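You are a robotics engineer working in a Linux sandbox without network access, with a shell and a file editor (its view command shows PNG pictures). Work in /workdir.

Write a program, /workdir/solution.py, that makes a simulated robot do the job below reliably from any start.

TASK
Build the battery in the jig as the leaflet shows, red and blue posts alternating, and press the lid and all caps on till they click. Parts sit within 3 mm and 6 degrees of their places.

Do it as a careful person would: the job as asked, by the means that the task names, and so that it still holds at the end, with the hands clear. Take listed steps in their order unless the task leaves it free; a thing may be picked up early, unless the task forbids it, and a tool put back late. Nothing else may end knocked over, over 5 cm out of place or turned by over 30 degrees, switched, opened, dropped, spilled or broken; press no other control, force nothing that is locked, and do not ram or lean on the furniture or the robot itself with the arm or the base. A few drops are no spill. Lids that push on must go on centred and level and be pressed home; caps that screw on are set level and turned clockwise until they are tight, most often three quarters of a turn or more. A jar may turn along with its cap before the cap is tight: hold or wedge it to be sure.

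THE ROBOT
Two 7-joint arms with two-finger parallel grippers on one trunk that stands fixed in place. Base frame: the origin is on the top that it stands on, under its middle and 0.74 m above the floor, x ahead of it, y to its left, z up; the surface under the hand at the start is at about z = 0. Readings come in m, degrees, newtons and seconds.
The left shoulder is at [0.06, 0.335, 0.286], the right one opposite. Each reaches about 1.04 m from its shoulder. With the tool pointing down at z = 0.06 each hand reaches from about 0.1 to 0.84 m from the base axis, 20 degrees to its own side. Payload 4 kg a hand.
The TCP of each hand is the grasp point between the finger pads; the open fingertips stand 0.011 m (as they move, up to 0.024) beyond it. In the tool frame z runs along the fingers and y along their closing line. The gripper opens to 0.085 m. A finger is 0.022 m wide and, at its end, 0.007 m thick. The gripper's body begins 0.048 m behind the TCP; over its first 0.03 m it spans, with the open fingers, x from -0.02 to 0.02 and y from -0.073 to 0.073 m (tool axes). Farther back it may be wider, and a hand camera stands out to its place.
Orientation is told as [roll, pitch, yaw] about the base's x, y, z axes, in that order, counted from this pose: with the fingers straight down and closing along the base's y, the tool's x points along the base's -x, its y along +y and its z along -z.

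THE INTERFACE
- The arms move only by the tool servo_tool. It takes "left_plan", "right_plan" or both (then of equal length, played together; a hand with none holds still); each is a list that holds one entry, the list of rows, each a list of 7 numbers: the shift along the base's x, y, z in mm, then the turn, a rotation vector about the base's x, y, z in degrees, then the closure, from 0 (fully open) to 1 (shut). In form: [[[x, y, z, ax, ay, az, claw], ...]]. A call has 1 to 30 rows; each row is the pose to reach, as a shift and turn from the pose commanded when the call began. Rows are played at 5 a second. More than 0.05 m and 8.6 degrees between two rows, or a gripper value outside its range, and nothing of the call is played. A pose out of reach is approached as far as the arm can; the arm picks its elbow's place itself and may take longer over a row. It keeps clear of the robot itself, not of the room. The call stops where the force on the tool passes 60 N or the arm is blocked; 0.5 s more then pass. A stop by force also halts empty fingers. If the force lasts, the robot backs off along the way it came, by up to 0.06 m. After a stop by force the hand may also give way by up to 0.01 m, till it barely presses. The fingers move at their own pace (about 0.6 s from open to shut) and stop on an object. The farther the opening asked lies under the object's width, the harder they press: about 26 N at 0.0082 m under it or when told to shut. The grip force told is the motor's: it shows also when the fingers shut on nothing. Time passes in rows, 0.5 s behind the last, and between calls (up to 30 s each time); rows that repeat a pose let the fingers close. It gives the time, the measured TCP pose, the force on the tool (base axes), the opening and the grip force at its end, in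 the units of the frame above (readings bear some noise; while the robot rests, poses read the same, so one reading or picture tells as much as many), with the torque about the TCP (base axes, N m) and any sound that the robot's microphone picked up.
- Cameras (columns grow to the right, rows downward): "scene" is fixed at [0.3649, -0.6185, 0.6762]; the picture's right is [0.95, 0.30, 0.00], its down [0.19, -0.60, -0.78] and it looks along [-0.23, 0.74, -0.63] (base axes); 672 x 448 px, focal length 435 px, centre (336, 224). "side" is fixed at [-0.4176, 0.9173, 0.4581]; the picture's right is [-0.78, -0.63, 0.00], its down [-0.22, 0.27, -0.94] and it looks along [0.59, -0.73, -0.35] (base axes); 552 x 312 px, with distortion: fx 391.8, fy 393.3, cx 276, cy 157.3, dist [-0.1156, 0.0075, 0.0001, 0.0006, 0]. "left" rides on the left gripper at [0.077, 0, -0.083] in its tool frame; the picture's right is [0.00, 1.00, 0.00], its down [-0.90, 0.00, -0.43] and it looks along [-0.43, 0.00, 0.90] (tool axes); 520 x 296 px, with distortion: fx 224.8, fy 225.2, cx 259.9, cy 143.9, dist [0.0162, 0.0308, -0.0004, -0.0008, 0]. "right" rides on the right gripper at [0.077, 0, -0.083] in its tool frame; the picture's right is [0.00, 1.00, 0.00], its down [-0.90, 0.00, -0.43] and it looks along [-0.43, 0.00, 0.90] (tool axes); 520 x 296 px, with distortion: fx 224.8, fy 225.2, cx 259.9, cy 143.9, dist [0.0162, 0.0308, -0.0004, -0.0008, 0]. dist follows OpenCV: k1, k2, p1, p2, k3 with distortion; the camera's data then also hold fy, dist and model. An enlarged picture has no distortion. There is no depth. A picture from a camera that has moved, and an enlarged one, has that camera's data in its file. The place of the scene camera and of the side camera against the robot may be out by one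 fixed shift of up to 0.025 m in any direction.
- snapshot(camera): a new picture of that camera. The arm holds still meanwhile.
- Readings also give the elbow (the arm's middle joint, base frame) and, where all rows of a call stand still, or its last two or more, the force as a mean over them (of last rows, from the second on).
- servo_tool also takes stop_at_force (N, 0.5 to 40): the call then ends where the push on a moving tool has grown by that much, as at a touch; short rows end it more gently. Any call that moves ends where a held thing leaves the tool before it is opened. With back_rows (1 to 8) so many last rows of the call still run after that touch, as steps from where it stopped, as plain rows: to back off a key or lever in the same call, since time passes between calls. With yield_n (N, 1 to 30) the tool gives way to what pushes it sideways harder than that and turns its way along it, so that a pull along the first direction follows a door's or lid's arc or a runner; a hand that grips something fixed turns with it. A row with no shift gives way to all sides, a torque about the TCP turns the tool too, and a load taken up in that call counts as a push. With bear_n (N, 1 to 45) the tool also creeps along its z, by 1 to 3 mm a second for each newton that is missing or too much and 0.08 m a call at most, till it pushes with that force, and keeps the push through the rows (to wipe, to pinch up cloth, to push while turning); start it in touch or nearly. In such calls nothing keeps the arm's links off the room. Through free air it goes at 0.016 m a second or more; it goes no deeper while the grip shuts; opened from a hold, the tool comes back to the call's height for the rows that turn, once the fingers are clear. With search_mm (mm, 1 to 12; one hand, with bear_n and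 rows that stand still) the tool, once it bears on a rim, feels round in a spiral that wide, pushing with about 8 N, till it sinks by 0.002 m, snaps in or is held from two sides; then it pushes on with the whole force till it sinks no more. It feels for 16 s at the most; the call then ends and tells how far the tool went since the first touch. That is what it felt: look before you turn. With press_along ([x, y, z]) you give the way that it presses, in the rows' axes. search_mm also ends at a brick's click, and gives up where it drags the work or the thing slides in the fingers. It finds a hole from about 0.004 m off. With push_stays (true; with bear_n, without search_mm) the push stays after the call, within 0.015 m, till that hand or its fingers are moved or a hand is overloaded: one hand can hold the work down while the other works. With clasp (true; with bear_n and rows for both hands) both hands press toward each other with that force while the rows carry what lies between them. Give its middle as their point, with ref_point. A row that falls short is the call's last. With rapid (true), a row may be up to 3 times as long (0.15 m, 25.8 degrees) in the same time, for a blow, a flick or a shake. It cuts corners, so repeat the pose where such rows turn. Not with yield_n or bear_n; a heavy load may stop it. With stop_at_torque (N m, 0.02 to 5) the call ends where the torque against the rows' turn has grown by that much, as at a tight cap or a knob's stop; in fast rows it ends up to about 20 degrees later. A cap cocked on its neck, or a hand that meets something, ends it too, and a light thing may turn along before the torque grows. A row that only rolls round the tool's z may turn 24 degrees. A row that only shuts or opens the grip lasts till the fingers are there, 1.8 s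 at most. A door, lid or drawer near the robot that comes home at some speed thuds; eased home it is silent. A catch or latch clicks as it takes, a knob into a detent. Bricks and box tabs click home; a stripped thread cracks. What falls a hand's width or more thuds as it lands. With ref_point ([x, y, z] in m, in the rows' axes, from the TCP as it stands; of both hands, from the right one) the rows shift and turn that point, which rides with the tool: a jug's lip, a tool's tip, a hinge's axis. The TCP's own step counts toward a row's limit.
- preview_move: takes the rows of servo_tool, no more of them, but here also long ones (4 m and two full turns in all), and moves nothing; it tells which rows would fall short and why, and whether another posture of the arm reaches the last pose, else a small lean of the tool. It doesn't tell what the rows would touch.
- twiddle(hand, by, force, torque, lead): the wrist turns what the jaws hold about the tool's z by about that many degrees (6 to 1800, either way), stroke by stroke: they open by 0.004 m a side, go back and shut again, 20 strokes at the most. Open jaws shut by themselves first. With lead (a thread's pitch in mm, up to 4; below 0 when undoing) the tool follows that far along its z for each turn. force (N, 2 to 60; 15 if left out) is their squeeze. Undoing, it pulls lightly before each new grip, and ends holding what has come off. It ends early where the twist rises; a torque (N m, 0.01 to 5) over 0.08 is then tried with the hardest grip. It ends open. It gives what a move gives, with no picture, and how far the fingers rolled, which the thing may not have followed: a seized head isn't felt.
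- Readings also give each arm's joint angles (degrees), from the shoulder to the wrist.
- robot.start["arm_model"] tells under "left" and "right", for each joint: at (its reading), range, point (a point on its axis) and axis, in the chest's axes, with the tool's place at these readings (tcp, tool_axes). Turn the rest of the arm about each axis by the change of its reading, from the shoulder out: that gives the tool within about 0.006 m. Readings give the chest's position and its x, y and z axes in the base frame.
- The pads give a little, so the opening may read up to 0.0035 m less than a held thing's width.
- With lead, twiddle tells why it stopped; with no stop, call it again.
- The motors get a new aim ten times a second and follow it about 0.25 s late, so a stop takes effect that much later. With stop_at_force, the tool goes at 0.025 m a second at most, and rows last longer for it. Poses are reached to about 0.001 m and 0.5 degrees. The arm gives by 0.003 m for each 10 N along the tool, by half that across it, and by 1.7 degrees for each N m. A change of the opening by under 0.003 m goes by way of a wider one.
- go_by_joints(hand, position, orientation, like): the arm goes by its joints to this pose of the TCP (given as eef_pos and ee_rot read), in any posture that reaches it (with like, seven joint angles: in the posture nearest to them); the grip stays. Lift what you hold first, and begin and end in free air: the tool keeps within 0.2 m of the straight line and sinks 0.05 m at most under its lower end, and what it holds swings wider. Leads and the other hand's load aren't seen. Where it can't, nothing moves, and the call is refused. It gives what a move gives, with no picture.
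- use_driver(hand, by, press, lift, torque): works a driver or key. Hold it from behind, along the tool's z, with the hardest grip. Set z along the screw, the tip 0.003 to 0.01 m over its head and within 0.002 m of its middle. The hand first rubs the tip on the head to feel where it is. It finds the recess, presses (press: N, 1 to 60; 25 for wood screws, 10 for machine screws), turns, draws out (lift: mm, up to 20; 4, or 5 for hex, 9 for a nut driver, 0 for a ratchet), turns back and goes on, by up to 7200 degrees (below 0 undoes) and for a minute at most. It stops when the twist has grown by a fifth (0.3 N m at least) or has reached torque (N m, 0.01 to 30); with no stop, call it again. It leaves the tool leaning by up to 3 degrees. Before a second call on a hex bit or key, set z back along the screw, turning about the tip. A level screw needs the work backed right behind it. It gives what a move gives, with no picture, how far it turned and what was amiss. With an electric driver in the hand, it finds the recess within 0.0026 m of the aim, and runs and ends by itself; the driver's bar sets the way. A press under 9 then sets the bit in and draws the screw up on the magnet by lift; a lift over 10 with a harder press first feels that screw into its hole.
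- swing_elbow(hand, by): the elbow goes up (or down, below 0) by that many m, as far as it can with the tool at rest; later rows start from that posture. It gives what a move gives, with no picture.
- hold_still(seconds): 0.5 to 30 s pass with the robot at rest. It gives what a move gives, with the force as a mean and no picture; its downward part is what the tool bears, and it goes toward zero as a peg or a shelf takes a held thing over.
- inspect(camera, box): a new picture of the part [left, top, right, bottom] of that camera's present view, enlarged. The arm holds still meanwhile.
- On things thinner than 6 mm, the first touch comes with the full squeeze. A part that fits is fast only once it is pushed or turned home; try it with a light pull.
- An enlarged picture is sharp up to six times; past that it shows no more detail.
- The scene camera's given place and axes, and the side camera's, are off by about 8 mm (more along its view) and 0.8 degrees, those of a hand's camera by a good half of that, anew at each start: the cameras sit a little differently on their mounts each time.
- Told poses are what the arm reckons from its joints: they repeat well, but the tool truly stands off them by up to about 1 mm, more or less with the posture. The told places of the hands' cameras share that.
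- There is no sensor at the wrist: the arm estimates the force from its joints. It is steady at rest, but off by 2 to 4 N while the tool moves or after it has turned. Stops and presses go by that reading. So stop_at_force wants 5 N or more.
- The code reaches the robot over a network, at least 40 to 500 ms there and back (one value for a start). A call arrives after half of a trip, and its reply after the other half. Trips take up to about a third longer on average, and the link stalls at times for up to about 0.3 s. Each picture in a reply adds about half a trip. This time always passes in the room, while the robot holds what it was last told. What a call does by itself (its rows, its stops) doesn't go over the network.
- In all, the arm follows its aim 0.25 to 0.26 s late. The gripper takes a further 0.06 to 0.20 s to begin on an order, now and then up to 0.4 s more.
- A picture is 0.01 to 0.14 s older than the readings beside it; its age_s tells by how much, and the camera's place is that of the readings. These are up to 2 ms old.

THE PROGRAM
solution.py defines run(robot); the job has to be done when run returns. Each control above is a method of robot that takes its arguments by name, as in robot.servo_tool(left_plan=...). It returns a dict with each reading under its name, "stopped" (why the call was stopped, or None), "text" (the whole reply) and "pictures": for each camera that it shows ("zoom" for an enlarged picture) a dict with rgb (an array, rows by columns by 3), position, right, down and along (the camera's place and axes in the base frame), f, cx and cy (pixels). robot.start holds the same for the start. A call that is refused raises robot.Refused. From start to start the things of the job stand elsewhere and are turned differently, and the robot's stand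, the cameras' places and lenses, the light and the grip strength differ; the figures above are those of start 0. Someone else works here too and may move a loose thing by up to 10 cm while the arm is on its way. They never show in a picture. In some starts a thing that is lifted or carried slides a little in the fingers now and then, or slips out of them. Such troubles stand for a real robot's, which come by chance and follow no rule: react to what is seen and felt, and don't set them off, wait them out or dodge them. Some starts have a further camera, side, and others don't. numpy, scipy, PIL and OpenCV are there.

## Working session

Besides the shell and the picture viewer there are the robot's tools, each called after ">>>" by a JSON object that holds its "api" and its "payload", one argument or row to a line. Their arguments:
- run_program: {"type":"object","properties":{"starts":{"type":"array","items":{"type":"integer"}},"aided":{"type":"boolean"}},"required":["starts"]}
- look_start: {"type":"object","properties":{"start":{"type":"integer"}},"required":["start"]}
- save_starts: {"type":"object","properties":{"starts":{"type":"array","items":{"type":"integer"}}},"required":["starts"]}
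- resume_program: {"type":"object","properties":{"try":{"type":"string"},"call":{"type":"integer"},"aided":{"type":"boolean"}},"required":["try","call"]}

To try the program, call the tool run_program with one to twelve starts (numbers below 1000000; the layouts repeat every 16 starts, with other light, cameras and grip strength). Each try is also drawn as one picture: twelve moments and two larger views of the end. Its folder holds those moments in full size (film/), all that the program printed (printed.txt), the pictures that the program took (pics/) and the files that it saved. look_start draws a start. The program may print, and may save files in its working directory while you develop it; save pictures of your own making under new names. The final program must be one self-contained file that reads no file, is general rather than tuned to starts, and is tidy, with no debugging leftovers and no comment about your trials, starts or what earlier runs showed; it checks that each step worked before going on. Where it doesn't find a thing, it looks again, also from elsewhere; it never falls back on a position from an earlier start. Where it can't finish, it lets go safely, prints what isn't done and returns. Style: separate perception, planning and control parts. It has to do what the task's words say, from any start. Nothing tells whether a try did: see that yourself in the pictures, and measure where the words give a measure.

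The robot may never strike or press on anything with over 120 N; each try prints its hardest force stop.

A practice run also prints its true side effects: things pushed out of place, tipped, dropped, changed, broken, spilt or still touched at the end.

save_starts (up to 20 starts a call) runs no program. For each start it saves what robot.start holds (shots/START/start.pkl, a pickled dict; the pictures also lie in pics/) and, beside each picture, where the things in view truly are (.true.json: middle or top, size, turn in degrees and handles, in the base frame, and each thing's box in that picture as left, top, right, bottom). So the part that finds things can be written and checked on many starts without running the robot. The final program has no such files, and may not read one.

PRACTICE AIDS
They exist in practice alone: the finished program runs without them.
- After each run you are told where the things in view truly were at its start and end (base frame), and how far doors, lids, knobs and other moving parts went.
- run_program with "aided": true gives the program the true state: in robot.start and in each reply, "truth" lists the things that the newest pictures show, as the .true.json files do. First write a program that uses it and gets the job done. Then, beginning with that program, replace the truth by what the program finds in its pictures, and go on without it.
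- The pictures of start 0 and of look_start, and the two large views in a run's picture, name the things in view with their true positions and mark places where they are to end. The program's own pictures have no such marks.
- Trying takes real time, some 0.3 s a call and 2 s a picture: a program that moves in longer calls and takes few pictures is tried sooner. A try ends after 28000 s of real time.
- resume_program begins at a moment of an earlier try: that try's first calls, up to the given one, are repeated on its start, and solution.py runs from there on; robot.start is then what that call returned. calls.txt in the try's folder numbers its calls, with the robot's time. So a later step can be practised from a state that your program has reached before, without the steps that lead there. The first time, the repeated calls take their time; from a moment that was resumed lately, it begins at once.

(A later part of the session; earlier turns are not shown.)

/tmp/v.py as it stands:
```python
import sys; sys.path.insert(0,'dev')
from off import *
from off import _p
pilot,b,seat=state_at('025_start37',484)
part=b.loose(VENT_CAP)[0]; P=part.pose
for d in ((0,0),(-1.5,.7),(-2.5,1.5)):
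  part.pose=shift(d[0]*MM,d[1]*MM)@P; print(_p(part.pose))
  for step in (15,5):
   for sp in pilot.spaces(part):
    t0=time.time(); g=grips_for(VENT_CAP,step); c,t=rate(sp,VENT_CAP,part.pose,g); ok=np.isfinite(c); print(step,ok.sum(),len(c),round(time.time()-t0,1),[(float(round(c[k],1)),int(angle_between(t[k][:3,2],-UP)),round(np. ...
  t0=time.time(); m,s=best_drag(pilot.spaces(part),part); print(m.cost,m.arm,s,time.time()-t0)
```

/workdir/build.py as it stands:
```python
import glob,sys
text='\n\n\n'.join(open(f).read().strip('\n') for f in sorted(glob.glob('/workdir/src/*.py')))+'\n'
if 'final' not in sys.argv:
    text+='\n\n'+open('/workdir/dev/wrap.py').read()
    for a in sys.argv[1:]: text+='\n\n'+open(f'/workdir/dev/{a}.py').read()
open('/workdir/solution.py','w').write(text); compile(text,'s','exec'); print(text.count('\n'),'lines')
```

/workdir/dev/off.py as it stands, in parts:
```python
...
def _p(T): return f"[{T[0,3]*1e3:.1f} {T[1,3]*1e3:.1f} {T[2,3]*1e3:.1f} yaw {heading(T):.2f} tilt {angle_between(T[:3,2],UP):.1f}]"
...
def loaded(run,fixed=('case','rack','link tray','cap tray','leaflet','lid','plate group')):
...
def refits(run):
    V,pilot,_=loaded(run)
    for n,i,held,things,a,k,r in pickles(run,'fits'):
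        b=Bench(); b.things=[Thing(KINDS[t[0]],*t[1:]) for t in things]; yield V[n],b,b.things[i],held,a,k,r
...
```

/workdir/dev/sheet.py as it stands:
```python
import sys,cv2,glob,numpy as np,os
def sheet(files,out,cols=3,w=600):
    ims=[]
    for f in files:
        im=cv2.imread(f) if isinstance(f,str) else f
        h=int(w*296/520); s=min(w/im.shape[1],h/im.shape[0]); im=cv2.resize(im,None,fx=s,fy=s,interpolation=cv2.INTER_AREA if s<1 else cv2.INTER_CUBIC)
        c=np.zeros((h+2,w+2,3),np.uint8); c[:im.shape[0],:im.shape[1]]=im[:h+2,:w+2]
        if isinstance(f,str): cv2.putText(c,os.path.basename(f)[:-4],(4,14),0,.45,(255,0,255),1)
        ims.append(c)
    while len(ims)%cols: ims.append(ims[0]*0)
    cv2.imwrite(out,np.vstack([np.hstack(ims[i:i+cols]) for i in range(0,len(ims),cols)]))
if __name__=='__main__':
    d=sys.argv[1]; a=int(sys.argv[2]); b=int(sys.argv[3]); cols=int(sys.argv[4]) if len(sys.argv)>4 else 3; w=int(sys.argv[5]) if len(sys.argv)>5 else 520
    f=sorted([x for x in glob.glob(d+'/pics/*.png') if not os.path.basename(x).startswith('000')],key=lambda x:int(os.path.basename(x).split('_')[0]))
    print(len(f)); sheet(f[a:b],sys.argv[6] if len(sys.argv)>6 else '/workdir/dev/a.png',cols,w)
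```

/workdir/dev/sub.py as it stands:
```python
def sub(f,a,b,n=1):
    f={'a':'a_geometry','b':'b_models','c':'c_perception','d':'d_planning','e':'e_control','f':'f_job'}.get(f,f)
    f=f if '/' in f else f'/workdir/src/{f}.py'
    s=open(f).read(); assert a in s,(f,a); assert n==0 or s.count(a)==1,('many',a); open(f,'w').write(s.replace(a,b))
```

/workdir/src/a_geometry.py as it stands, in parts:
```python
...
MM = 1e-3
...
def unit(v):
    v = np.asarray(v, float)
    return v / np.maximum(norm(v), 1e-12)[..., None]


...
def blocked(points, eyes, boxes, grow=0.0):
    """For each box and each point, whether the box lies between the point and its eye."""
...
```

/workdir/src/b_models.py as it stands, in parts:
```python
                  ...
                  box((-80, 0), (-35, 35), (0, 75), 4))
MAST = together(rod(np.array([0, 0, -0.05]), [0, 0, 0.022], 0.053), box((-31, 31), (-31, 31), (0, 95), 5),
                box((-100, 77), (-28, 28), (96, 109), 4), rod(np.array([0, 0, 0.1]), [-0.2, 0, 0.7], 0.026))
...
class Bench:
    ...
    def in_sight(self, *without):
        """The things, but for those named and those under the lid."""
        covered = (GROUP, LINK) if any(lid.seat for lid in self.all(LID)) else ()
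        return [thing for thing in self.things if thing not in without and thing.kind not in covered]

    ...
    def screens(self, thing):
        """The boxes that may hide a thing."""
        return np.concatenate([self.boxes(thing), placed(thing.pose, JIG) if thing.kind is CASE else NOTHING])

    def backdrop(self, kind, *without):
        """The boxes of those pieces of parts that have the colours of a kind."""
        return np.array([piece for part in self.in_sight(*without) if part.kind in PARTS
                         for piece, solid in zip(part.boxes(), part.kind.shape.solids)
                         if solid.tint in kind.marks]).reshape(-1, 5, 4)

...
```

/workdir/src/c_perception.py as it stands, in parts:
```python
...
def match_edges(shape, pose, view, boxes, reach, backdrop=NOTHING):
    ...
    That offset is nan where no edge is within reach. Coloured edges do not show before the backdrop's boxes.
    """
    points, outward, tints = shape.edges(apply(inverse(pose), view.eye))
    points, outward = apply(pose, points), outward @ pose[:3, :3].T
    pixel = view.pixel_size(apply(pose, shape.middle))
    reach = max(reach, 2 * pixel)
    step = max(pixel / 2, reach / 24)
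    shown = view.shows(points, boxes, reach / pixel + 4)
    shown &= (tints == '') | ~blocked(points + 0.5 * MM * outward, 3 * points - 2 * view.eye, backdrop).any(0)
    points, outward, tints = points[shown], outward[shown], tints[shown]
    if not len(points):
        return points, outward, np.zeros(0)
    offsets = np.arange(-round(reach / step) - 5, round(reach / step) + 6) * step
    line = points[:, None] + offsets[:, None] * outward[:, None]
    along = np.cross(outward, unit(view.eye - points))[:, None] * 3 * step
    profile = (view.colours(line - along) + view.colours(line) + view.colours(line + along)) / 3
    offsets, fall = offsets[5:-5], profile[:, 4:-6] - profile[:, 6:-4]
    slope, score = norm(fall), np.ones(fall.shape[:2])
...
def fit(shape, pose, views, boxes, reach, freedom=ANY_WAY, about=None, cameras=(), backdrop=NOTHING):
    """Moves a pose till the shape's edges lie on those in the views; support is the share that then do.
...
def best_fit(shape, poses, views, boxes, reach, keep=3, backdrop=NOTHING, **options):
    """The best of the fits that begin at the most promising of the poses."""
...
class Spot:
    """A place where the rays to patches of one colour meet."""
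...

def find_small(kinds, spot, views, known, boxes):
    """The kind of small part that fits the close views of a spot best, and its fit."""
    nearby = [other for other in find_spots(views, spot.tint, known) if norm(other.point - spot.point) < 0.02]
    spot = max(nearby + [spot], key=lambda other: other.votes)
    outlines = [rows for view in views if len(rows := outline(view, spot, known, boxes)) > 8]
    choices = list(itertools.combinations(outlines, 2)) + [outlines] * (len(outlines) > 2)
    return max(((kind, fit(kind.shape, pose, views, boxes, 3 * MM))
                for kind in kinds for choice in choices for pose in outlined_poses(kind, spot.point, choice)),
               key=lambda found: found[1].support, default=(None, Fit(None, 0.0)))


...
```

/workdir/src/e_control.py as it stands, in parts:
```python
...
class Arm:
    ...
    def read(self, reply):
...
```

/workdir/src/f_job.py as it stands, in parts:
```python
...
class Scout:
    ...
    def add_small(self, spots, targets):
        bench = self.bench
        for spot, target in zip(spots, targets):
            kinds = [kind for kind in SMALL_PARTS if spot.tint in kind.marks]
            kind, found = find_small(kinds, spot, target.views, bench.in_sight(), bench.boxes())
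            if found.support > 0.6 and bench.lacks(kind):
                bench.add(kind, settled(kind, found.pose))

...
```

```bash
cd /workdir && grep -c 'slid out' runs/0[12]*/log.txt | grep -v ':0'; sed -i 's/\[0, 0, 0.022\], 0.053)/[0, 0, 0.022], 0.052)/' src/b_models.py; python3 /tmp/v.py; cat > /tmp/e.py <<'E'
exec(open('dev/sub.py').read())
sub('c','''    shown &= (tints == '') | ~blocked(points + 0.5 * MM * outward, 3 * points - 2 * view.eye, backdrop).any(0)
''','''    beside = points + 0.5 * MM * outward + 4 * MM * unit(view.eye - points)
    shown &= (tints == '') | ~blocked(beside, 3 * points - 2 * view.eye, backdrop).any(0)
''')
sub('c','''def find_small(kinds, spot, views, known, boxes):
    """The kind of small part that fits the close views of a spot best, and its fit."""
''','''def find_small(kinds, spot, views, bench):
    """The kind of small part that fits the close views of a spot best, and its fit."""
    known, boxes = bench.in_sight(), bench.boxes()
''')
sub('c','fit(kind.shape, pose, views, boxes, 3 * MM))','fit(kind.shape, pose, views, boxes, 3 * MM, backdrop=bench.backdrop(kind)))')
sub('f','find_small(kinds, spot, target.views, bench.in_sight(), bench.boxes())','find_small(kinds, spot, target.views, bench)')
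E
python3 /tmp/e.py; cat > /tmp/v2.py <<'E'
import sys; sys.path.insert(0,'dev')
from off import *
from off import _p
for v,b,th,held,a,k,r in refits('025_start24'):
    if v.n==525: break
f=best_fit(th.kind.shape,a[0],[v],b.screens(th),5*MM,8,b.backdrop(th.kind,th),freedom=a[1]); print(_p(f.pose),f.support)
V,_,_=loaded('025_start24'); b.things.remove(th); print([n for n in V if 525<n<541])
for ns in ([n for n in V if 525<n<535],[536,538,540],[592,594,596],[652,656,658]):
    vs=[V[n] for n in ns]
    f=fit(th.kind.shape,th.pose,vs,b.boxes(),5*MM,backdrop=b.backdrop(th.kind)); print(ns,_p(f.pose),f.support)
    k,f=find_small([th.kind],Spot('blue',np.array([.17,.141,.127]),1),vs,b); print('   ',f.pose is not None and _p(f.pose),f.support)
E
python3 /tmp/v2.py; grep -h 'refit  .*terminal cap sup.* 11[3-7]\.. yaw' runs/02[145]*/log.txt | sed 's/.*sup //; s/ .*//' | sort | tr '\n' ' '
```

```text
runs/020_start17/log.txt:1
runs/021_start25/log.txt:1
runs/024_start42/log.txt:2
[73.7 -18.4 11.0 yaw -146.78 tilt 0.0]
15 0 410 0.2 []
15 3 410 0.2 [(6.2, 60, 63), (6.7, 60, 63), (6.9, 60, 63)]
5 0 3678 1.6 []
5 15 3678 1.3 [(4.9, 55, 58), (5.3, 55, 58), (5.4, 55, 58), (5.7, 50, 58), (5.7, 60, 58)]
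29.80415271875427 1 [0.0338 0.0091 0.    ] 2.178976058959961
[72.2 -17.7 11.0 yaw -146.78 tilt 0.0]
15 0 410 0.2 []
15 0 410 0.1 []
5 0 3678 1.5 []
5 2 3678 1.3 [(5.9, 55, 53), (6.9, 60, 53)]
27.80264759495574 1 [0.0338 0.0091 0.    ] 2.1443450450897217
[71.2 -16.9 11.0 yaw -146.78 tilt 0.0]
15 0 410 0.2 []
15 0 410 0.1 []
5 0 3678 1.6 []
5 0 3678 1.3 []
25.8017439606552 1 [0.035 0.    0.   ] 2.0438783168792725
[171.4 138.3 113.6 yaw 134.31 tilt 0.1] 0.9574468085106383
[527, 529, 534, 536, 538, 540]
[527, 529, 534] [170.3 139.9 114.1 yaw 138.81 tilt 1.0] 0.967741935483871
    [169.6 140.1 114.4 yaw -46.34 tilt 2.4] 0.9573170731707317
[536, 538, 540] [169.8 141.1 115.1 yaw 130.71 tilt 7.7] 0.7151162790697675
    [170.0 140.4 116.3 yaw 179.37 tilt 0.4] 0.9726027397260274
[592, 594, 596] [170.5 139.3 116.2 yaw 134.00 tilt 1.3] 0.9801324503311258
    [170.7 140.5 114.7 yaw -119.07 tilt 6.7] 0.8789808917197452
[652, 656, 658] [170.6 139.2 116.4 yaw 134.48 tilt 1.0] 0.9935064935064936
    [170.6 140.1 115.8 yaw -128.21 tilt 1.7] 0.9299363057324841
0.65 0.67 0.70 0.70 0.70 0.72 0.74 0.75 0.77 0.77 0.78 0.79 0.79 0.79 0.82 0.82 0.83 0.83 0.85 0.88 0.89 0.89 0.91 0.92 0.93 0.94 0.94 0.95 0.96 0.96 0.97 0.97 0.97 0.98 0.98 0.98 1.00 1.00 
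```

```bash
cd /workdir && grep -B9 -A28 'TROUBLE the left arm was held up' runs/025_start41/log.txt | grep -v advance | cut -c1-170; grep -B7 -A12 'TROUBLE a blue terminal cap is not' runs/025_start41/log.txt | grep -v ' go ' | cut -c1-150;  grep -B4 'TROUBLE the fingers met' runs/025_start3[59]/log.txt | cut -c22-170
```

```text
512s #267 fill DONE cell link 3-4 clicks 0 cpu 3.8
512s #267 take left cell link [319.9 -96.5 5.0 yaw 119.8 tilt 180.0] w 16 lean 0 in tool [ 0.  -0.  20.8]
514s #268 go left [319.6 -96.0 75.6 yaw -60.1 tilt 179.8] q [ 74  42  25  95 -23  48  21] 
514s #269   refit  cell link sup 0.99 [320.1 -96.7 5.1 yaw 120.0 tilt 179.9] moved [ 0.2 -0.3  0.1] [ 0.   0.1 -0.2] 
519s #271 set_fingers 0.0 -> 16.0 F [-2.1, -0.2, 2.4] 
521s #272 __init__ TROUBLE a cell link has slipped out of the fingers 
522s #273   reply [0.3198, -0.097, 0.0631] F [0.8, 0.7, -1.2] w 0.0 stopped in row 1 (left hand): the held thing left the tool; the commanded pose is now the measured one
522s #273 __init__ TROUBLE the left arm was held up: stopped in row 1 (left hand): the held thing left the tool; the commanded pose is now the measured one 
522s #273 take left cell link [319.9 -97.2 42.4 yaw 120.0 tilt 179.5] w 16 lean 1 in tool [ 0.  -0.  20.8]
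524s #274 go left [319.9 -96.5 113.3 yaw -60.1 tilt 179.6] q [ 75  39  27  93 -21  53  19] 
524s #275   refit  cell link sup 0.22 NONE moved [0. 0. 0.] [-0.  0. -0.] 
524s #275 __init__ TROUBLE a cell link is not where it was 
527s #276 go left [350.1 -101.1 250.5 yaw -85.9 tilt 179.9] q [ 69  32  23  76 -12  75  40] 
531s #279   swing_elbow left [65.7, 19.7, 32.6, 96.1, -11.3, 67.5, -18.3]
531s #279 go left [372.8 48.9 249.8 yaw -11.9 tilt 179.9] q [ 66  20  33  96 -11  68 -18] 
536s #282   swing_elbow left [98.6, 20.5, 39.4, 96.4, -13.7, 68.0, -135.7]
536s #282 go left [203.3 -64.6 249.8 yaw 79.9 tilt 179.8] q [  99   20   39   96  -14   68 -136] 
539s #285   swing_elbow left [88.9, 25.8, 26.4, 105.1, -14.0, 52.2, -136.0]
539s #285 go left [203.5 -64.9 160.3 yaw 79.8 tilt 179.8] q [  89   26   26  105  -14   52 -136] 
542s #287 go left [237.5 -158.1 159.5 yaw 20.0 tilt 155.3] q [  95   41   20   82   13   64 -106] 
544s #289 go left [351.2 -101.1 160.4 yaw 33.9 tilt 179.8] q [ 63  36  12  84  -8  61 -83] 
544s #290 find_small yellow [ 315. -101.    6.] views [286, 288, 290] cell link [314.4 -100.6 3.2 yaw 103.3 tilt 179.1] 0.93 cpu 1.4
544s #290 add cell link [314.4 -100.6 5.0 yaw 103.3 tilt 180.0] 
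544s #290 take left cell link [314.4 -100.6 5.0 yaw 103.3 tilt 180.0] w 16 lean 15 in tool [-0.   0.  23.3]
549s #291 go left [318.2 -118.9 75.0 yaw 103.3 tilt 165.0] q [  77   54   30   72  -19   74 -151] 
549s #292   refit  cell link sup 0.92 [313.7 -101.8 5.2 yaw 103.2 tilt 179.9] moved [-0.7 -1.2  0.2] [-0.  -0.1  0.1] 
553s #294 set_fingers 0.0 -> 16.0 F [0.4, 0.0, -0.2] 
555s #295 put left seat [222.3 -148.3 90.5 yaw 90.1 tilt 180.0] lean 15
558s #296 go left [222.2 -155.0 151.7 yaw 90.1 tilt 164.9] q [  88   47   28   69  -14   82 -152] 
558s #297   refit held cell link sup 0.98 [221.8 -148.5 127.1 yaw 90.2 tilt 178.8] moved [-0.3  0.1 -1.2] [-0.6  1.  -0.3] 
558s #298   refit  case sup 1.00 [199.6 -98.5 0.4 yaw 0.3 tilt 0.0] moved [-0.2  0.7 -0. ] [ 0.   0.  -0.1] 
562s #300   reply [0.2229, -0.1541, 0.1147] F [-1.3, 0.4, 0.3] w 0.016 stopped in row 10 (left hand): the force on the tool changed by as much as was asked; the commanded
562s #300 lower off [ 0.1 -0.5 -0.5] 
1011s #514   refit held blue terminal cap sup 0.87 [170.2 -161.3 148.6 yaw 90.1 tilt 0.2] moved [ 0.4 -0.3 -0.9] [-0.1  0.3 -0. ] 
1011s #515   refit  lid sup 0.97 [200.6 -99.3 76.5 yaw -0.0 tilt 0.0] moved [ 1.4 -0.2 -0.7] [-0.1 -0.   0.2] 
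1016s #517   reply [0.1766, -0.1604, 0.1369] F [0.7, 0.8, 1.1] w 0.0184 stopped in row 9 (left hand): the force on the tool changed by as much as was 
1016s #517 lower off [-0.  -0.2  1.5] 
1020s #518   reply [0.1766, -0.1602, 0.1356] F [-0.3, -0.6, -0.3] w 0.0184 heard: snap | stopped in row 16 (left hand): the force on the tool changed 
1021s #519 set_fingers 27.4 -> 27.6 F [-1.1, -0.8, -2.8] 
1023s #521   refit  blue terminal cap sup 0.59 NONE moved [0. 0. 0.] [-0.  0. -0.] 
1023s #521 __init__ TROUBLE a blue terminal cap is not where it was 
1023s #521 advance blue terminal cap
1037s #533 find_small blue [ 173. -159.  131.] views [529, 531, 533] blue terminal cap [171.7 -158.8 112.5 yaw -138.8 tilt 162.7] 0.59 cpu 0.8
1037s #533 find_small blue [ 174. -168.   12.] views [] none 
1037s #533 add blue terminal cap [170.6 -159.9 114.8 yaw 90.8 tilt 0.0] 
1037s #533 fill DONE blue terminal cap clicks 9 cpu 3.2
1045s #535   swing_elbow left [-38.1, 21.7, 34.3, 74.5, -12.2, 87.4, 101.2]
txt-1073s #503   swing_elbow left [79.5, 46.3, -1.6, 80.8, 1.3, 52.8, 1.8]
txt-1073s #503 go left [150.4 -217.3 77.6 yaw -83.1 tilt 179.9] q [80 46 -2 81  1 53  2] 
txt-1073s #504   refit  red terminal cap sup 0.98 [150.2 -216.4 8.4 yaw 81.9 tilt 0.1] moved [-0.6  1.5 -0.1] [-0.1 -0.  -0. ] 
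txt-1077s #505   reply [0.1507, -0.2169, 0.0307] F [-0.1, -0.7, 1.4] w 0.0314 stopped in row 13 (left hand): the force on the tool changed by as much
txt:1077s #505 __init__ TROUBLE the fingers met something on their way to the part 

txt-1179s #587   swing_elbow right [-67.3, 39.8, 8.8, 109.5, 11.9, 57.7, -156.7]
txt-1179s #587 go right [70.6 -635.7 72.4 yaw 136.7 tilt 149.7] q [ -67   40    9  110   12   58 -157] 
txt-1179s #588   refit  blue terminal cap sup 1.00 [50.1 -616.3 8.6 yaw 1.7 tilt 0.1] moved [0.3 0.1 0.1] [0.1 0.  0. ] 
txt-1182s #589   reply [0.0539, -0.6201, 0.0315] F [0.0, -1.0, 0.3] w 0.0284 stopped in row 13 (right hand): the force on the tool changed by as much
txt:1182s #589 __init__ TROUBLE the fingers met something on their way to the part 
```

```bash
cd /workdir && python3 build.py; cat dev/t9.py; timeout 500 python3 dev/t9.py 025_start35 025_start41 2>&1 | tail -12
```

```text
2205 lines
# redo the recorded checks with the present code; list weak or changed ones
exec(open('/workdir/dev/off.py').read())
_bf=best_fit; last=[]
def best_fit(*a,**k):
    f=_bf(*a,**k); last.append(f); return f
class P:
    def look(s,*a): return s.v
class A: pass
ims=[]; sups={}
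for run in sys.argv[1:]:
    for v,b,th,held,a,k,r in refits(run):
        if th.kind is CASE or a[1][0]==3*MM: continue
        p=P(); p.v=v; sc=Scout(p,b); arm=A(); arm.tool=v.tool; arm.width=v.width; arm.load=th; arm.hand=lambda: hand_boxes(v.width,0.); last.clear(); old=th.pose
        try: ok=sc.check_hold(arm) if held else sc.check(arm,th,*a[0][1:]) is None
        except Lost: ok=False
        sups.setdefault((th.kind.name[-8:],held),[]).append(last[0].support)
        if not ok or r is None or last[0].support<.68:
            print(run,v.n,th.kind.name,'held'*held,[round(float(f.support),2) for f in last],'was','NONE' if r is None else 'ok',((th.pose-old)[:3,3]*1e3).round(1),round(turn_between(old,th.pose)))
            ims.append(marks(v,b,th,last[-1].pose,run[9:]))
for k,s in sups.items(): print(k,len(s),np.percentile(s,[0,10,50]).round(2))
if ims: sheet(ims[:12],'/workdir/dev/a.png',3,480)
025_start41 275 cell link  [0.11, 0.23] was NONE [0. 0. 0.] 0
025_start41 521 blue terminal cap  [0.67, 0.8] was NONE [-0.1  0.  -0. ] 0
('te group', False) 28 [0.74 0.8  0.83]
('te group', True) 14 [0.72 0.75 0.8 ]
('ell link', False) 35 [0.11 0.81 0.99]
('ell link', True) 17 [0.85 0.88 0.97]
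('lid', False) 4 [0.96 0.96 0.97]
('lid', True) 2 [0.96 0.97 0.98]
('vent cap', False) 27 [0.   0.91 1.  ]
('vent cap', True) 13 [0.76 0.8  0.95]
('inal cap', False) 9 [0.67 0.68 0.96]
('inal cap', True) 4 [0.8  0.83 0.9 ]
```

>>> {"api": "run_program", "payload": {
  "starts": [53,40,43,45,46,47,48,49,50,52,58,69]
}}

```text
start 53: the program ran to its end; ended at 1411 s after 663 calls; force stops 0; side effects: none; picture: runs/027_start53/film.png
truly, at the start (base frame, m): plate group middle [0.17, 0.31, 0.05], turned -90.0 degrees; plate group middle [0.17, 0.262, 0.05], turned -90.0 degrees; plate group middle [0.17, 0.214, 0.05], turned -90.0 degrees; plate group middle [0.17, 0.166, 0.05], turned -90.0 degrees; plate group middle [0.17, 0.118, 0.05], turned -90.0 degrees; plate group middle [0.17, 0.07, 0.05], turned -90.0 degrees; cell link middle [0.272, -0.439, 0.005], turned 88.0 degrees; cell link middle [0.064, -0.154, 0.005], turned -82.0 degrees; cell link middle [0.037, -0.587, 0.005], turned -106.0 degrees; cell link middle [0.216, -0.47, 0.005], turned -54.0 degrees; cell link middle [0.225, -0.353, 0.005], turned 59.0 degrees; battery lid middle [0.408, -0.42, 0.02], turned 88.0 degrees; vent cap middle [0.072, -0.019, 0.011], turned 26.0 degrees; vent cap middle [0.329, -0.192, 0.011], turned -107.0 degrees; vent cap middle [0.335, -0.148, 0.011], turned -19.0 degrees; vent cap middle [0.389, -0.277, 0.011], turned 56.0 degrees
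truly, at the end (base frame, m): plate group middle [0.199, -0.161, 0.055], turned 90.0 degrees; plate group middle [0.2, -0.137, 0.055], turned -90.0 degrees; plate group middle [0.2, -0.088, 0.055], turned -90.0 degrees; plate group middle [0.199, -0.039, 0.055], turned -90.0 degrees; battery lid middle [0.199, -0.1, 0.097], turned -90.0 degrees; vent cap middle [0.206, -0.162, 0.118], turned -90.0 degrees; vent cap middle [0.205, -0.088, 0.118], turned -122.0 degrees; vent cap middle [0.205, -0.064, 0.118], turned 32.0 degrees; vent cap middle [0.205, -0.039, 0.118], turned 105.0 degrees; blue terminal cover middle [0.17, -0.162, 0.115], turned -85.0 degrees
plate group in cell 6: a plate group has slipped out of the fingers
plate group in cell 6: a plate group has slipped out of the fingers
cell link 1-2: a cell link has slipped out of the fingers
cell link 1-2: a cell link is not where it was
blue terminal cap: the right arm finds no way
blue terminal cap: a blue terminal cap has slipped out of the fingers
The battery is built.

start 40: the program ran to its end; ended at 1825 s after 795 calls; force stops 0; side effects: none; picture: runs/027_start40/film.png
truly, at the start (base frame, m): plate group middle [0.17, 0.61, 0.05], turned -90.0 degrees; plate group middle [0.17, 0.562, 0.05], turned -90.0 degrees; plate group middle [0.17, 0.514, 0.05], turned -90.0 degrees; plate group middle [0.17, 0.466, 0.05], turned -90.0 degrees; plate group middle [0.17, 0.418, 0.05], turned -90.0 degrees; plate group middle [0.17, 0.37, 0.05], turned -90.0 degrees; cell link middle [0.023, -0.202, 0.005], turned -153.0 degrees; cell link middle [0.307, 0.201, 0.005], turned -87.0 degrees; cell link middle [0.004, -0.148, 0.005], turned -37.0 degrees; cell link middle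 [0.154, -0.254, 0.008], turned -80.0 degrees; cell link middle [0.353, -0.059, 0.005], turned 155.0 degrees; battery lid middle [0.375, -0.213, 0.02], turned 10.0 degrees; vent cap middle [0.263, 0.033, 0.017], turned -71.0 degrees; vent cap middle [0.057, 0.193, 0.011], turned -100.0 degrees; vent cap middle [0.224, -0.066, 0.011], turned 27.0 degrees; vent cap middle [0.004, 0.115, 0.011], turned 113.0 degrees
truly, at the end (base frame, m): plate group middle [0.2, 0.262, 0.055], turned -90.0 degrees; plate group middle [0.2, 0.213, 0.055], turned -90.0 degrees; plate group middle [0.2, 0.163, 0.055], turned -90.0 degrees; plate group middle [0.2, 0.237, 0.055], turned 90.0 degrees; plate group middle [0.2, 0.188, 0.055], turned 90.0 degrees; cell link middle [0.223, 0.2, 0.091], turned 90.0 degrees; cell link middle [0.177, 0.177, 0.091], turned -90.0 degrees; cell link middle [0.178, 0.225, 0.091], turned 90.0 degrees; cell link middle [0.222, 0.249, 0.091], turned 90.0 degrees; battery lid middle [0.2, 0.201, 0.097], turned -90.0 degrees; vent cap middle [0.206, 0.213, 0.118], turned -48.0 degrees; vent cap middle [0.206, 0.139, 0.118], turned 112.0 degrees; vent cap middle [0.206, 0.164, 0.118], turned -167.0 degrees; vent cap middle [0.206, 0.237, 0.118], turned 125.0 degrees; vent cap middle [0.206, 0.188, 0.118], turned -41.0 degrees; vent cap middle [0.206, 0.262, 0.118], turned -160.0 degrees
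plate group in cell 6: a plate group has slipped out of the fingers
vent cap of cell 2: a vent cap has gone
vent cap of cell 4: a vent cap is not where it was
vent cap of cell 6: a vent cap has been slid out of a corner
vent cap of cell 6: a vent cap has been slid out of a corner
vent cap of cell 6: a vent cap has been slid out of a corner
vent cap of cell 6: a vent cap has been slid out of a corner
vent cap of cell 6: a vent cap has been slid out of a corner
The battery is built.

start 43: the program ran to its end; ended at 805 s after 336 calls; force stops 0; side effects: none; picture: runs/027_start43/film.png
truly, at the start (base frame, m): plate group middle [0.17, 0.61, 0.05], turned -90.0 degrees; plate group middle [0.17, 0.562, 0.05], turned -90.0 degrees; plate group middle [0.17, 0.514, 0.05], turned -90.0 degrees; plate group middle [0.17, 0.466, 0.05], turned -90.0 degrees; plate group middle [0.17, 0.418, 0.05], turned -90.0 degrees; plate group middle [0.17, 0.37, 0.05], turned -90.0 degrees; cell link middle [0.091, 0.119, 0.005], turned -157.0 degrees; cell link middle [0.057, 0.232, 0.005], turned 0.0 degrees; cell link middle [0.333, 0.268, 0.005], turned 128.0 degrees; cell link middle [0.048, 0.173, 0.005], turned -140.0 degrees; cell link middle [0.295, 0.331, 0.005], turned -20.0 degrees; battery lid middle [0.269, -0.124, 0.02], turned -90.0 degrees; vent cap middle [0.355, -0.065, 0.011], turned -101.0 degrees; vent cap middle [-0.003, -0.217, 0.011], turned 115.0 degrees; vent cap middle [0.305, 0.158, 0.011], turned 94.0 degrees; vent cap middle [0.037, -0.194, 0.011], turned 68.0 degrees
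truly, at the end (base frame, m): plate group middle [0.436, -0.236, 0.04], turned 179.0 degrees; plate group middle [0.199, 0.262, 0.055], turned -89.0 degrees; plate group middle [0.199, 0.212, 0.056], turned -90.0 degrees; plate group middle [0.199, 0.163, 0.056], turned -90.0 degrees; plate group middle [0.285, 0.605, 0.01], turned 163.0 degrees; plate group middle [0.199, 0.237, 0.056], turned 90.0 degrees; cell link middle [0.091, 0.119, 0.005], turned -157.0 degrees; cell link middle [0.057, 0.232, 0.005], turned 0.0 degrees; cell link middle [0.333, 0.268, 0.005], turned 128.0 degrees; cell link middle [0.048, 0.173, 0.005], turned -140.0 degrees; cell link middle [0.295, 0.331, 0.005], turned -20.0 degrees; battery lid middle [0.269, -0.124, 0.02], turned -90.0 degrees; vent cap middle [0.355, -0.065, 0.011], turned -101.0 degrees; vent cap middle [-0.003, -0.217, 0.011], turned 115.0 degrees; vent cap middle [0.305, 0.158, 0.011], turned 94.0 degrees; vent cap middle [0.037, -0.194, 0.011], turned 68.0 degrees
plate group in cell 1: a plate group has slipped out of the fingers
plate group in cell 2: a plate group has slipped out of the fingers
plate group in cell 4: a plate group is not where it was
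Stopped: no hand gets at a plate group.
Not done: plate group in cell 4, plate group in cell 6, cell link 1-2, cell link 3-4, cell link 5-6, cell link 2-3, cell link 4-5, lid, vent cap of cell 1, vent cap of cell 2, vent cap of cell 3, vent cap of cell 4, vent cap of cell 5, vent cap of cell 6, red terminal cap, blue terminal cap.

start 45: the program ran to its end; ended at 902 s after 453 calls; force stops 0; side effects: none; picture: runs/027_start45/film.png
truly, at the start (base frame, m): plate group middle [0.17, 0.31, 0.05], turned -90.0 degrees; plate group middle [0.17, 0.262, 0.05], turned -90.0 degrees; plate group middle [0.17, 0.214, 0.05], turned -90.0 degrees; plate group middle [0.17, 0.166, 0.05], turned -90.0 degrees; plate group middle [0.17, 0.118, 0.05], turned -90.0 degrees; plate group middle [0.17, 0.07, 0.05], turned -90.0 degrees; cell link middle [0.295, -0.335, 0.005], turned 68.0 degrees; cell link middle [0.078, -0.14, 0.005], turned 63.0 degrees; cell link middle [0.219, 0.019, 0.01], turned -45.0 degrees; cell link middle [0.022, -0.145, 0.005], turned -113.0 degrees; cell link middle [0.302, 0.06, 0.005], turned -51.0 degrees; battery lid middle [0.392, -0.447, 0.02], turned 19.0 degrees; vent cap middle [0.237, -0.362, 0.011], turned -156.0 degrees; vent cap middle [0.135, -0.274, 0.017], turned 97.0 degrees; vent cap middle [0.022, -0.4, 0.011], turned -32.0 degrees; vent cap middle [0.267, -0.469, 0.011], turned 129.0 degrees
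truly, at the end (base frame, m): plate group middle [0.2, -0.162, 0.055], turned 90.0 degrees; plate group middle [0.2, -0.113, 0.055], turned 90.0 degrees; plate group middle [0.2, -0.063, 0.055], turned 90.0 degrees; plate group middle [0.2, -0.137, 0.055], turned -90.0 degrees; plate group middle [0.2, -0.088, 0.055], turned -90.0 degrees; plate group middle [0.2, -0.039, 0.055], turned -90.0 degrees; cell link middle [0.222, -0.101, 0.091], turned 90.0 degrees; cell link middle [0.179, -0.075, 0.091], turned 89.0 degrees; cell link middle [0.223, -0.148, 0.091], turned -90.0 degrees; cell link middle [0.222, -0.052, 0.091], turned -90.0 degrees; battery lid middle [0.2, -0.101, 0.097], turned -90.0 degrees; vent cap middle [0.206, -0.039, 0.118], turned -150.0 degrees; vent cap middle [0.206, -0.137, 0.118], turned 116.0 degrees; vent cap middle [0.206, -0.162, 0.118], turned 145.0 degrees; vent cap middle [0.206, -0.113, 0.118], turned -143.0 degrees; vent cap middle [0.206, -0.064, 0.118], turned 79.0 degrees
The battery is built.

start 46: the program ran to its end; ended at 1237 s after 517 calls; force stops 0; side effects: none; picture: runs/027_start46/film.png
truly, at the start (base frame, m): plate group middle [0.17, 0.31, 0.05], turned -90.0 degrees; plate group middle [0.17, 0.262, 0.05], turned -90.0 degrees; plate group middle [0.17, 0.214, 0.05], turned -90.0 degrees; plate group middle [0.17, 0.166, 0.05], turned -90.0 degrees; plate group middle [0.17, 0.118, 0.05], turned -90.0 degrees; plate group middle [0.17, 0.07, 0.05], turned -90.0 degrees; cell link middle [0.307, -0.257, 0.013], turned 157.0 degrees; cell link middle [0.134, -0.066, 0.013], turned -90.0 degrees; cell link middle [0.369, -0.478, 0.005], turned 136.0 degrees; cell link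 middle [0.033, -0.086, 0.005], turned 55.0 degrees; cell link middle [0.087, -0.585, 0.005], turned -17.0 degrees; battery lid middle [0.269, -0.419, 0.02], turned -90.0 degrees; vent cap middle [0.302, -0.151, 0.011], turned -57.0 degrees; vent cap middle [0.086, -0.063, 0.011], turned 21.0 degrees; vent cap middle [0.018, -0.221, 0.011], turned -60.0 degrees; vent cap middle [0.157, -0.219, 0.009], turned -3.0 degrees
truly, at the end (base frame, m): plate group middle [0.2, -0.162, 0.055], turned 90.0 degrees; plate group middle [0.2, -0.113, 0.055], turned 90.0 degrees; plate group middle [0.2, -0.064, 0.055], turned 90.0 degrees; plate group middle [0.2, -0.137, 0.055], turned -90.0 degrees; plate group middle [0.2, -0.088, 0.055], turned -90.0 degrees; plate group middle [0.2, -0.039, 0.055], turned -90.0 degrees; cell link middle [0.223, -0.052, 0.091], turned -90.0 degrees; cell link middle [0.177, -0.125, 0.091], turned 90.0 degrees; cell link middle [0.222, -0.1, 0.091], turned -90.0 degrees; cell link middle [0.222, -0.149, 0.091], turned 90.0 degrees; cell link middle [0.177, -0.076, 0.091], turned 90.0 degrees; battery lid middle [0.2, -0.1, 0.097], turned -90.0 degrees; vent cap middle [0.206, -0.063, 0.118], turned -109.0 degrees; vent cap middle [0.206, -0.137, 0.118], turned -4.0 degrees; vent cap middle [0.206, -0.088, 0.118], turned 41.0 degrees; vent cap middle [0.206, -0.161, 0.118], turned -58.0 degrees
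plate group in cell 6: a plate group has slipped out of the fingers
plate group in cell 6: a plate group has slipped out of the fingers
cell link 4-5: a cell link is not where it was
The battery is built.

start 47: the program ran to its end; ended at 928 s after 457 calls; force stops 0; side effects: none; picture: runs/027_start47/film.png
truly, at the start (base frame, m): plate group middle [0.17, 0.21, 0.05], turned -90.0 degrees; plate group middle [0.17, 0.162, 0.05], turned -90.0 degrees; plate group middle [0.17, 0.114, 0.05], turned -90.0 degrees; plate group middle [0.17, 0.066, 0.05], turned -90.0 degrees; plate group middle [0.17, 0.018, 0.05], turned -90.0 degrees; plate group middle [0.17, -0.03, 0.05], turned -90.0 degrees; cell link middle [0.296, -0.074, 0.005], turned -63.0 degrees; cell link middle [0.359, -0.356, 0.005], turned -142.0 degrees; cell link middle [0.317, -0.258, 0.005], turned 42.0 degrees; cell link middle [0.024, -0.185, 0.005], turned -3.0 degrees; cell link middle [0.07, -0.126, 0.005], turned -156.0 degrees; battery lid middle [0.24, -0.516, 0.02], turned 102.0 degrees; vent cap middle [0.031, -0.611, 0.011], turned -172.0 degrees; vent cap middle [0.146, -0.417, 0.014], turned 73.0 degrees; vent cap middle [0.212, -0.721, 0.011], turned 19.0 degrees; vent cap middle [0.354, -0.526, 0.011], turned -106.0 degrees
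truly, at the end (base frame, m): plate group middle [0.2, -0.261, 0.055], turned 90.0 degrees; plate group middle [0.2, -0.212, 0.055], turned 90.0 degrees; plate group middle [0.2, -0.163, 0.055], turned 90.0 degrees; plate group middle [0.201, -0.236, 0.055], turned -90.0 degrees; plate group middle [0.201, -0.187, 0.055], turned -90.0 degrees; plate group middle [0.201, -0.138, 0.055], turned -90.0 degrees; cell link middle [0.178, -0.224, 0.091], turned -90.0 degrees; cell link middle [0.222, -0.2, 0.091], turned 90.0 degrees; cell link middle [0.222, -0.248, 0.091], turned 90.0 degrees; cell link middle [0.222, -0.151, 0.091], turned -90.0 degrees; battery lid middle [0.2, -0.199, 0.097], turned -90.0 degrees; vent cap middle [0.206, -0.212, 0.118], turned -71.0 degrees; vent cap middle [0.206, -0.261, 0.118], turned -102.0 degrees; vent cap middle [0.206, -0.163, 0.118], turned 87.0 degrees; vent cap middle [0.206, -0.138, 0.118], turned -75.0 degrees; vent cap middle [0.206, -0.187, 0.118], turned 93.0 degrees
The battery is built.

start 48: the program ran to its end; ended at 1350 s after 616 calls; force stops 0; side effects: none; picture: runs/027_start48/film.png
truly, at the start (base frame, m): plate group middle [0.17, 0.61, 0.05], turned -90.0 degrees; plate group middle [0.17, 0.562, 0.05], turned -90.0 degrees; plate group middle [0.17, 0.514, 0.05], turned -90.0 degrees; plate group middle [0.17, 0.466, 0.05], turned -90.0 degrees; plate group middle [0.17, 0.418, 0.05], turned -90.0 degrees; plate group middle [0.17, 0.37, 0.05], turned -90.0 degrees; cell link middle [0.304, 0.122, 0.005], turned 37.0 degrees; cell link middle [0.307, -0.021, 0.005], turned -125.0 degrees; cell link middle [0.047, 0.212, 0.005], turned -150.0 degrees; cell link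 middle [0.05, 0.097, 0.005], turned -166.0 degrees; cell link middle [0.166, 0.032, 0.017], turned 108.0 degrees; battery lid middle [0.314, -0.179, 0.02], turned -76.0 degrees; vent cap middle [0.008, 0.154, 0.011], turned 88.0 degrees; vent cap middle [0.161, -0.302, 0.011], turned 94.0 degrees; vent cap middle [-0.008, -0.127, 0.011], turned 141.0 degrees; vent cap middle [0.366, 0.043, 0.011], turned 80.0 degrees
truly, at the end (base frame, m): plate group middle [0.2, 0.262, 0.055], turned -89.0 degrees; plate group middle [0.2, 0.212, 0.055], turned -90.0 degrees; plate group middle [0.2, 0.163, 0.055], turned -90.0 degrees; plate group middle [0.2, 0.237, 0.055], turned 91.0 degrees; plate group middle [0.2, 0.188, 0.055], turned 90.0 degrees; plate group middle [0.201, 0.139, 0.055], turned 90.0 degrees; cell link middle [0.223, 0.201, 0.091], turned 91.0 degrees; cell link middle [0.222, 0.249, 0.091], turned 91.0 degrees; cell link middle [0.179, 0.176, 0.091], turned 90.0 degrees; battery lid middle [0.2, 0.201, 0.097], turned -90.0 degrees; vent cap middle [0.206, 0.237, 0.118], turned 74.0 degrees; vent cap middle [0.206, 0.139, 0.118], turned -28.0 degrees; vent cap middle [0.206, 0.164, 0.118], turned 123.0 degrees; vent cap middle [0.206, 0.213, 0.118], turned 112.0 degrees; vent cap middle [0.206, 0.188, 0.118], turned 97.0 degrees; vent cap middle [0.206, 0.262, 0.118], turned -146.0 degrees
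plate group in cell 1: a plate group has slipped out of the fingers
cell link 4-5: a cell link has slipped out of the fingers
blue terminal cap: a blue terminal cap has slipped out of the fingers
The battery is built.

start 49: the program ran to its end; ended at 776 s after 410 calls; force stops 0; side effects: none; picture: runs/027_start49/film.png
truly, at the start (base frame, m): plate group middle [0.17, 0.41, 0.05], turned -90.0 degrees; plate group middle [0.17, 0.362, 0.05], turned -90.0 degrees; plate group middle [0.17, 0.314, 0.05], turned -90.0 degrees; plate group middle [0.17, 0.266, 0.05], turned -90.0 degrees; plate group middle [0.17, 0.218, 0.05], turned -90.0 degrees; plate group middle [0.17, 0.17, 0.05], turned -90.0 degrees; cell link middle [0.286, -0.135, 0.012], turned -90.0 degrees; cell link middle [0.169, -0.219, 0.005], turned -176.0 degrees; cell link middle [0.479, -0.245, 0.005], turned 63.0 degrees; cell link middle [0.197, -0.311, 0.005], turned 133.0 degrees; cell link middle [0.058, -0.093, 0.005], turned 15.0 degrees; battery lid middle [0.27, -0.335, 0.02], turned -90.0 degrees; vent cap middle [0.163, -0.132, 0.014], turned -86.0 degrees; vent cap middle [0.112, -0.235, 0.011], turned -117.0 degrees; vent cap middle [0.031, -0.463, 0.011], turned 153.0 degrees; vent cap middle [0.197, -0.255, 0.011], turned 175.0 degrees
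truly, at the end (base frame, m): plate group middle [0.199, 0.037, 0.055], turned 90.0 degrees; plate group middle [0.366, 0.266, 0.01], turned -117.0 degrees; plate group middle [0.2, -0.013, 0.055], turned 90.0 degrees; plate group middle [0.2, -0.038, 0.055], turned -90.0 degrees; plate group middle [0.2, 0.011, 0.055], turned -90.0 degrees; plate group middle [0.2, 0.061, 0.055], turned -91.0 degrees; cell link middle [0.286, -0.135, 0.012], turned -90.0 degrees; cell link middle [0.169, -0.219, 0.005], turned -176.0 degrees; cell link middle [0.479, -0.245, 0.005], turned 63.0 degrees; cell link middle [0.197, -0.311, 0.005], turned 133.0 degrees; cell link middle [0.058, -0.093, 0.005], turned 15.0 degrees; battery lid middle [0.27, -0.335, 0.02], turned -90.0 degrees; vent cap middle [0.163, -0.132, 0.014], turned -86.0 degrees; vent cap middle [0.112, -0.235, 0.011], turned -117.0 degrees; vent cap middle [0.031, -0.463, 0.011], turned 153.0 degrees; vent cap middle [0.197, -0.255, 0.011], turned 175.0 degrees
plate group in cell 4: a plate group has slipped out of the fingers
plate group in cell 4: a plate group was held badly and has been set down
Stopped: no plate group is to be seen.
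Not done: plate group in cell 6, cell link 1-2, cell link 3-4, cell link 5-6, cell link 2-3, cell link 4-5, lid, vent cap of cell 1, vent cap of cell 2, vent cap of cell 3, vent cap of cell 4, vent cap of cell 5, vent cap of cell 6, red terminal cap, blue terminal cap.

start 50: the program ran to its end; ended at 1235 s after 566 calls; force stops 0; side effects: none; picture: runs/027_start50/film.png
truly, at the start (base frame, m): plate group middle [0.17, 0.56, 0.05], turned -90.0 degrees; plate group middle [0.17, 0.512, 0.05], turned -90.0 degrees; plate group middle [0.17, 0.464, 0.05], turned -90.0 degrees; plate group middle [0.17, 0.416, 0.05], turned -90.0 degrees; plate group middle [0.17, 0.368, 0.05], turned -90.0 degrees; plate group middle [0.17, 0.32, 0.05], turned -90.0 degrees; cell link middle [0.09, 0.103, 0.005], turned 57.0 degrees; cell link middle [0.008, -0.261, 0.005], turned 2.0 degrees; cell link middle [0.223, 0.03, 0.005], turned 164.0 degrees; cell link middle [0.31, -0.283, 0.005], turned -173.0 degrees; cell link middle [0.058, 0.245, 0.005], turned 164.0 degrees; battery lid middle [0.289, -0.154, 0.02], turned -87.0 degrees; vent cap middle [0.201, -0.13, 0.009], turned -89.0 degrees; vent cap middle [0.128, 0.003, 0.017], turned -15.0 degrees; vent cap middle [0.098, 0.046, 0.011], turned -139.0 degrees; vent cap middle [0.313, 0.114, 0.011], turned 100.0 degrees
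truly, at the end (base frame, m): plate group middle [0.199, 0.212, 0.055], turned -90.0 degrees; plate group middle [0.2, 0.162, 0.055], turned -90.0 degrees; plate group middle [0.199, 0.114, 0.055], turned -90.0 degrees; plate group middle [0.2, 0.188, 0.055], turned 90.0 degrees; plate group middle [0.2, 0.138, 0.055], turned 90.0 degrees; plate group middle [0.2, 0.089, 0.055], turned 90.0 degrees; cell link middle [0.222, 0.15, 0.091], turned 90.0 degrees; cell link middle [0.178, 0.175, 0.091], turned 90.0 degrees; cell link middle [0.222, 0.102, 0.091], turned 90.0 degrees; battery lid middle [0.199, 0.151, 0.097], turned -90.0 degrees; vent cap middle [0.205, 0.114, 0.118], turned -95.0 degrees; vent cap middle [0.205, 0.187, 0.118], turned 103.0 degrees; vent cap middle [0.205, 0.089, 0.118], turned 26.0 degrees; vent cap middle [0.205, 0.138, 0.118], turned -6.0 degrees; vent cap middle [0.205, 0.163, 0.118], turned -19.0 degrees; red terminal cover middle [0.169, 0.212, 0.115], turned 48.0 degrees
The battery is built.

start 52: the program ran to its end; ended at 1295 s after 561 calls; force stops 0; side effects: none; picture: runs/027_start52/film.png
truly, at the start (base frame, m): plate group middle [0.17, 0.61, 0.05], turned -90.0 degrees; plate group middle [0.17, 0.562, 0.05], turned -90.0 degrees; plate group middle [0.17, 0.514, 0.05], turned -90.0 degrees; plate group middle [0.17, 0.466, 0.05], turned -90.0 degrees; plate group middle [0.17, 0.418, 0.05], turned -90.0 degrees; plate group middle [0.17, 0.37, 0.05], turned -90.0 degrees; cell link middle [0.306, 0.303, 0.005], turned 109.0 degrees; cell link middle [0.008, 0.177, 0.005], turned 62.0 degrees; cell link middle [0.343, 0.15, 0.005], turned 76.0 degrees; cell link middle [0.289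, -0.125, 0.005], turned -169.0 degrees; cell link middle [0.354, -0.006, 0.005], turned -161.0 degrees; battery lid middle [0.395, -0.127, 0.02], turned 93.0 degrees; vent cap middle [0.144, 0.099, 0.019], turned -171.0 degrees; vent cap middle [0.223, 0.027, 0.017], turned 159.0 degrees; vent cap middle [0.286, -0.173, 0.011], turned 119.0 degrees; vent cap middle [0.06, 0.213, 0.011], turned 159.0 degrees
truly, at the end (base frame, m): plate group middle [0.199, 0.262, 0.055], turned -90.0 degrees; plate group middle [0.199, 0.213, 0.055], turned -90.0 degrees; plate group middle [0.2, 0.164, 0.055], turned -90.0 degrees; plate group middle [0.2, 0.237, 0.055], turned 90.0 degrees; plate group middle [0.2, 0.189, 0.055], turned 90.0 degrees; plate group middle [0.201, 0.139, 0.055], turned 90.0 degrees; battery lid middle [0.2, 0.201, 0.097], turned -90.0 degrees; vent cap middle [0.206, 0.188, 0.118], turned 179.0 degrees; vent cap middle [0.206, 0.237, 0.118], turned 174.0 degrees; vent cap middle [0.206, 0.164, 0.118], turned 154.0 degrees; vent cap middle [0.206, 0.213, 0.118], turned 32.0 degrees; vent cap middle [0.206, 0.262, 0.118], turned 170.0 degrees; vent cap middle [0.206, 0.139, 0.118], turned -59.0 degrees; red terminal cover middle [0.17, 0.262, 0.115], turned -123.0 degrees; blue terminal cover middle [0.17, 0.139, 0.115], turned 147.0 degrees; box of nitrile gloves middle [0.56, 0.67, 0.033], turned -86.0 degrees
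plate group in cell 4: a plate group has slipped out of the fingers
cell link 3-4: a cell link has gone
The battery is built.

start 58: the program ran to its end; ended at 957 s after 459 calls; force stops 0; side effects: none; picture: runs/027_start58/film.png
truly, at the start (base frame, m): plate group middle [0.17, 0.21, 0.05], turned -90.0 degrees; plate group middle [0.17, 0.162, 0.05], turned -90.0 degrees; plate group middle [0.17, 0.114, 0.05], turned -90.0 degrees; plate group middle [0.17, 0.066, 0.05], turned -90.0 degrees; plate group middle [0.17, 0.018, 0.05], turned -90.0 degrees; plate group middle [0.17, -0.03, 0.05], turned -90.0 degrees; cell link middle [0.31, -0.273, 0.005], turned -35.0 degrees; cell link middle [0.178, -0.083, 0.01], turned 83.0 degrees; cell link middle [0.241, -0.483, 0.005], turned -132.0 degrees; cell link middle [0.012, -0.63, 0.005], turned -28.0 degrees; cell link middle [0.014, -0.164, 0.005], turned 144.0 degrees; battery lid middle [0.274, -0.669, 0.02], turned 88.0 degrees; vent cap middle [0.095, -0.196, 0.011], turned 13.0 degrees; vent cap middle [0.232, -0.55, 0.011], turned -139.0 degrees; vent cap middle [0.322, -0.324, 0.011], turned -34.0 degrees; vent cap middle [0.34, -0.375, 0.011], turned -170.0 degrees
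truly, at the end (base frame, m): plate group middle [0.2, -0.262, 0.055], turned 90.0 degrees; plate group middle [0.2, -0.213, 0.055], turned 90.0 degrees; plate group middle [0.199, -0.164, 0.055], turned 90.0 degrees; plate group middle [0.2, -0.237, 0.055], turned -90.0 degrees; plate group middle [0.2, -0.188, 0.055], turned -90.0 degrees; plate group middle [0.2, -0.14, 0.055], turned -90.0 degrees; cell link middle [0.222, -0.201, 0.091], turned -90.0 degrees; cell link middle [0.178, -0.225, 0.091], turned -90.0 degrees; cell link middle [0.178, -0.176, 0.091], turned 90.0 degrees; cell link middle [0.222, -0.151, 0.091], turned -90.0 degrees; battery lid middle [0.2, -0.201, 0.097], turned -90.0 degrees; vent cap middle [0.206, -0.164, 0.118], turned 50.0 degrees; vent cap middle [0.206, -0.139, 0.118], turned -36.0 degrees; vent cap middle [0.206, -0.188, 0.118], turned 177.0 degrees; red terminal cover middle [0.17, -0.139, 0.115], turned -68.0 degrees; blue terminal cover middle [0.17, -0.262, 0.115], turned -11.0 degrees
The battery is built.

start 69: the program ran to its end; ended at 1148 s after 549 calls; force stops 0; side effects: none; picture: runs/027_start69/film.png
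truly, at the start (base frame, m): plate group middle [0.17, 0.31, 0.05], turned -90.0 degrees; plate group middle [0.17, 0.262, 0.05], turned -90.0 degrees; plate group middle [0.17, 0.214, 0.05], turned -90.0 degrees; plate group middle [0.17, 0.166, 0.05], turned -90.0 degrees; plate group middle [0.17, 0.118, 0.05], turned -90.0 degrees; plate group middle [0.17, 0.07, 0.05], turned -90.0 degrees; cell link middle [0.272, -0.439, 0.005], turned 88.0 degrees; cell link middle [0.064, -0.154, 0.005], turned -82.0 degrees; cell link middle [0.037, -0.587, 0.005], turned -106.0 degrees; cell link middle [0.216, -0.47, 0.005], turned -54.0 degrees; cell link middle [0.225, -0.353, 0.005], turned 59.0 degrees; battery lid middle [0.408, -0.42, 0.02], turned 88.0 degrees; vent cap middle [0.072, -0.019, 0.011], turned 26.0 degrees; vent cap middle [0.329, -0.192, 0.011], turned -107.0 degrees; vent cap middle [0.335, -0.148, 0.011], turned -19.0 degrees; vent cap middle [0.389, -0.277, 0.011], turned 56.0 degrees
truly, at the end (base frame, m): plate group middle [0.2, -0.162, 0.055], turned 90.0 degrees; plate group middle [0.2, -0.112, 0.055], turned 90.0 degrees; plate group middle [0.2, -0.063, 0.055], turned 90.0 degrees; plate group middle [0.2, -0.136, 0.055], turned -90.0 degrees; plate group middle [0.201, -0.088, 0.055], turned -90.0 degrees; plate group middle [0.2, -0.039, 0.055], turned -90.0 degrees; cell link middle [0.222, -0.148, 0.091], turned -90.0 degrees; cell link middle [0.222, -0.1, 0.091], turned -90.0 degrees; cell link middle [0.178, -0.076, 0.091], turned 90.0 degrees; cell link middle [0.178, -0.124, 0.091], turned 90.0 degrees; battery lid middle [0.2, -0.101, 0.097], turned -90.0 degrees; vent cap middle [0.206, -0.162, 0.118], turned -46.0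 degrees; vent cap middle [0.206, -0.088, 0.118], turned -112.0 degrees; vent cap middle [0.206, -0.064, 0.118], turned 5.0 degrees; vent cap middle [0.206, -0.039, 0.118], turned 114.0 degrees; vent cap middle [0.206, -0.113, 0.118], turned -130.0 degrees
plate group in cell 4: a plate group has slipped out of the fingers
vent cap of cell 6: a vent cap is not where it was
blue terminal cap: the right arm finds no way
The battery is built.
```

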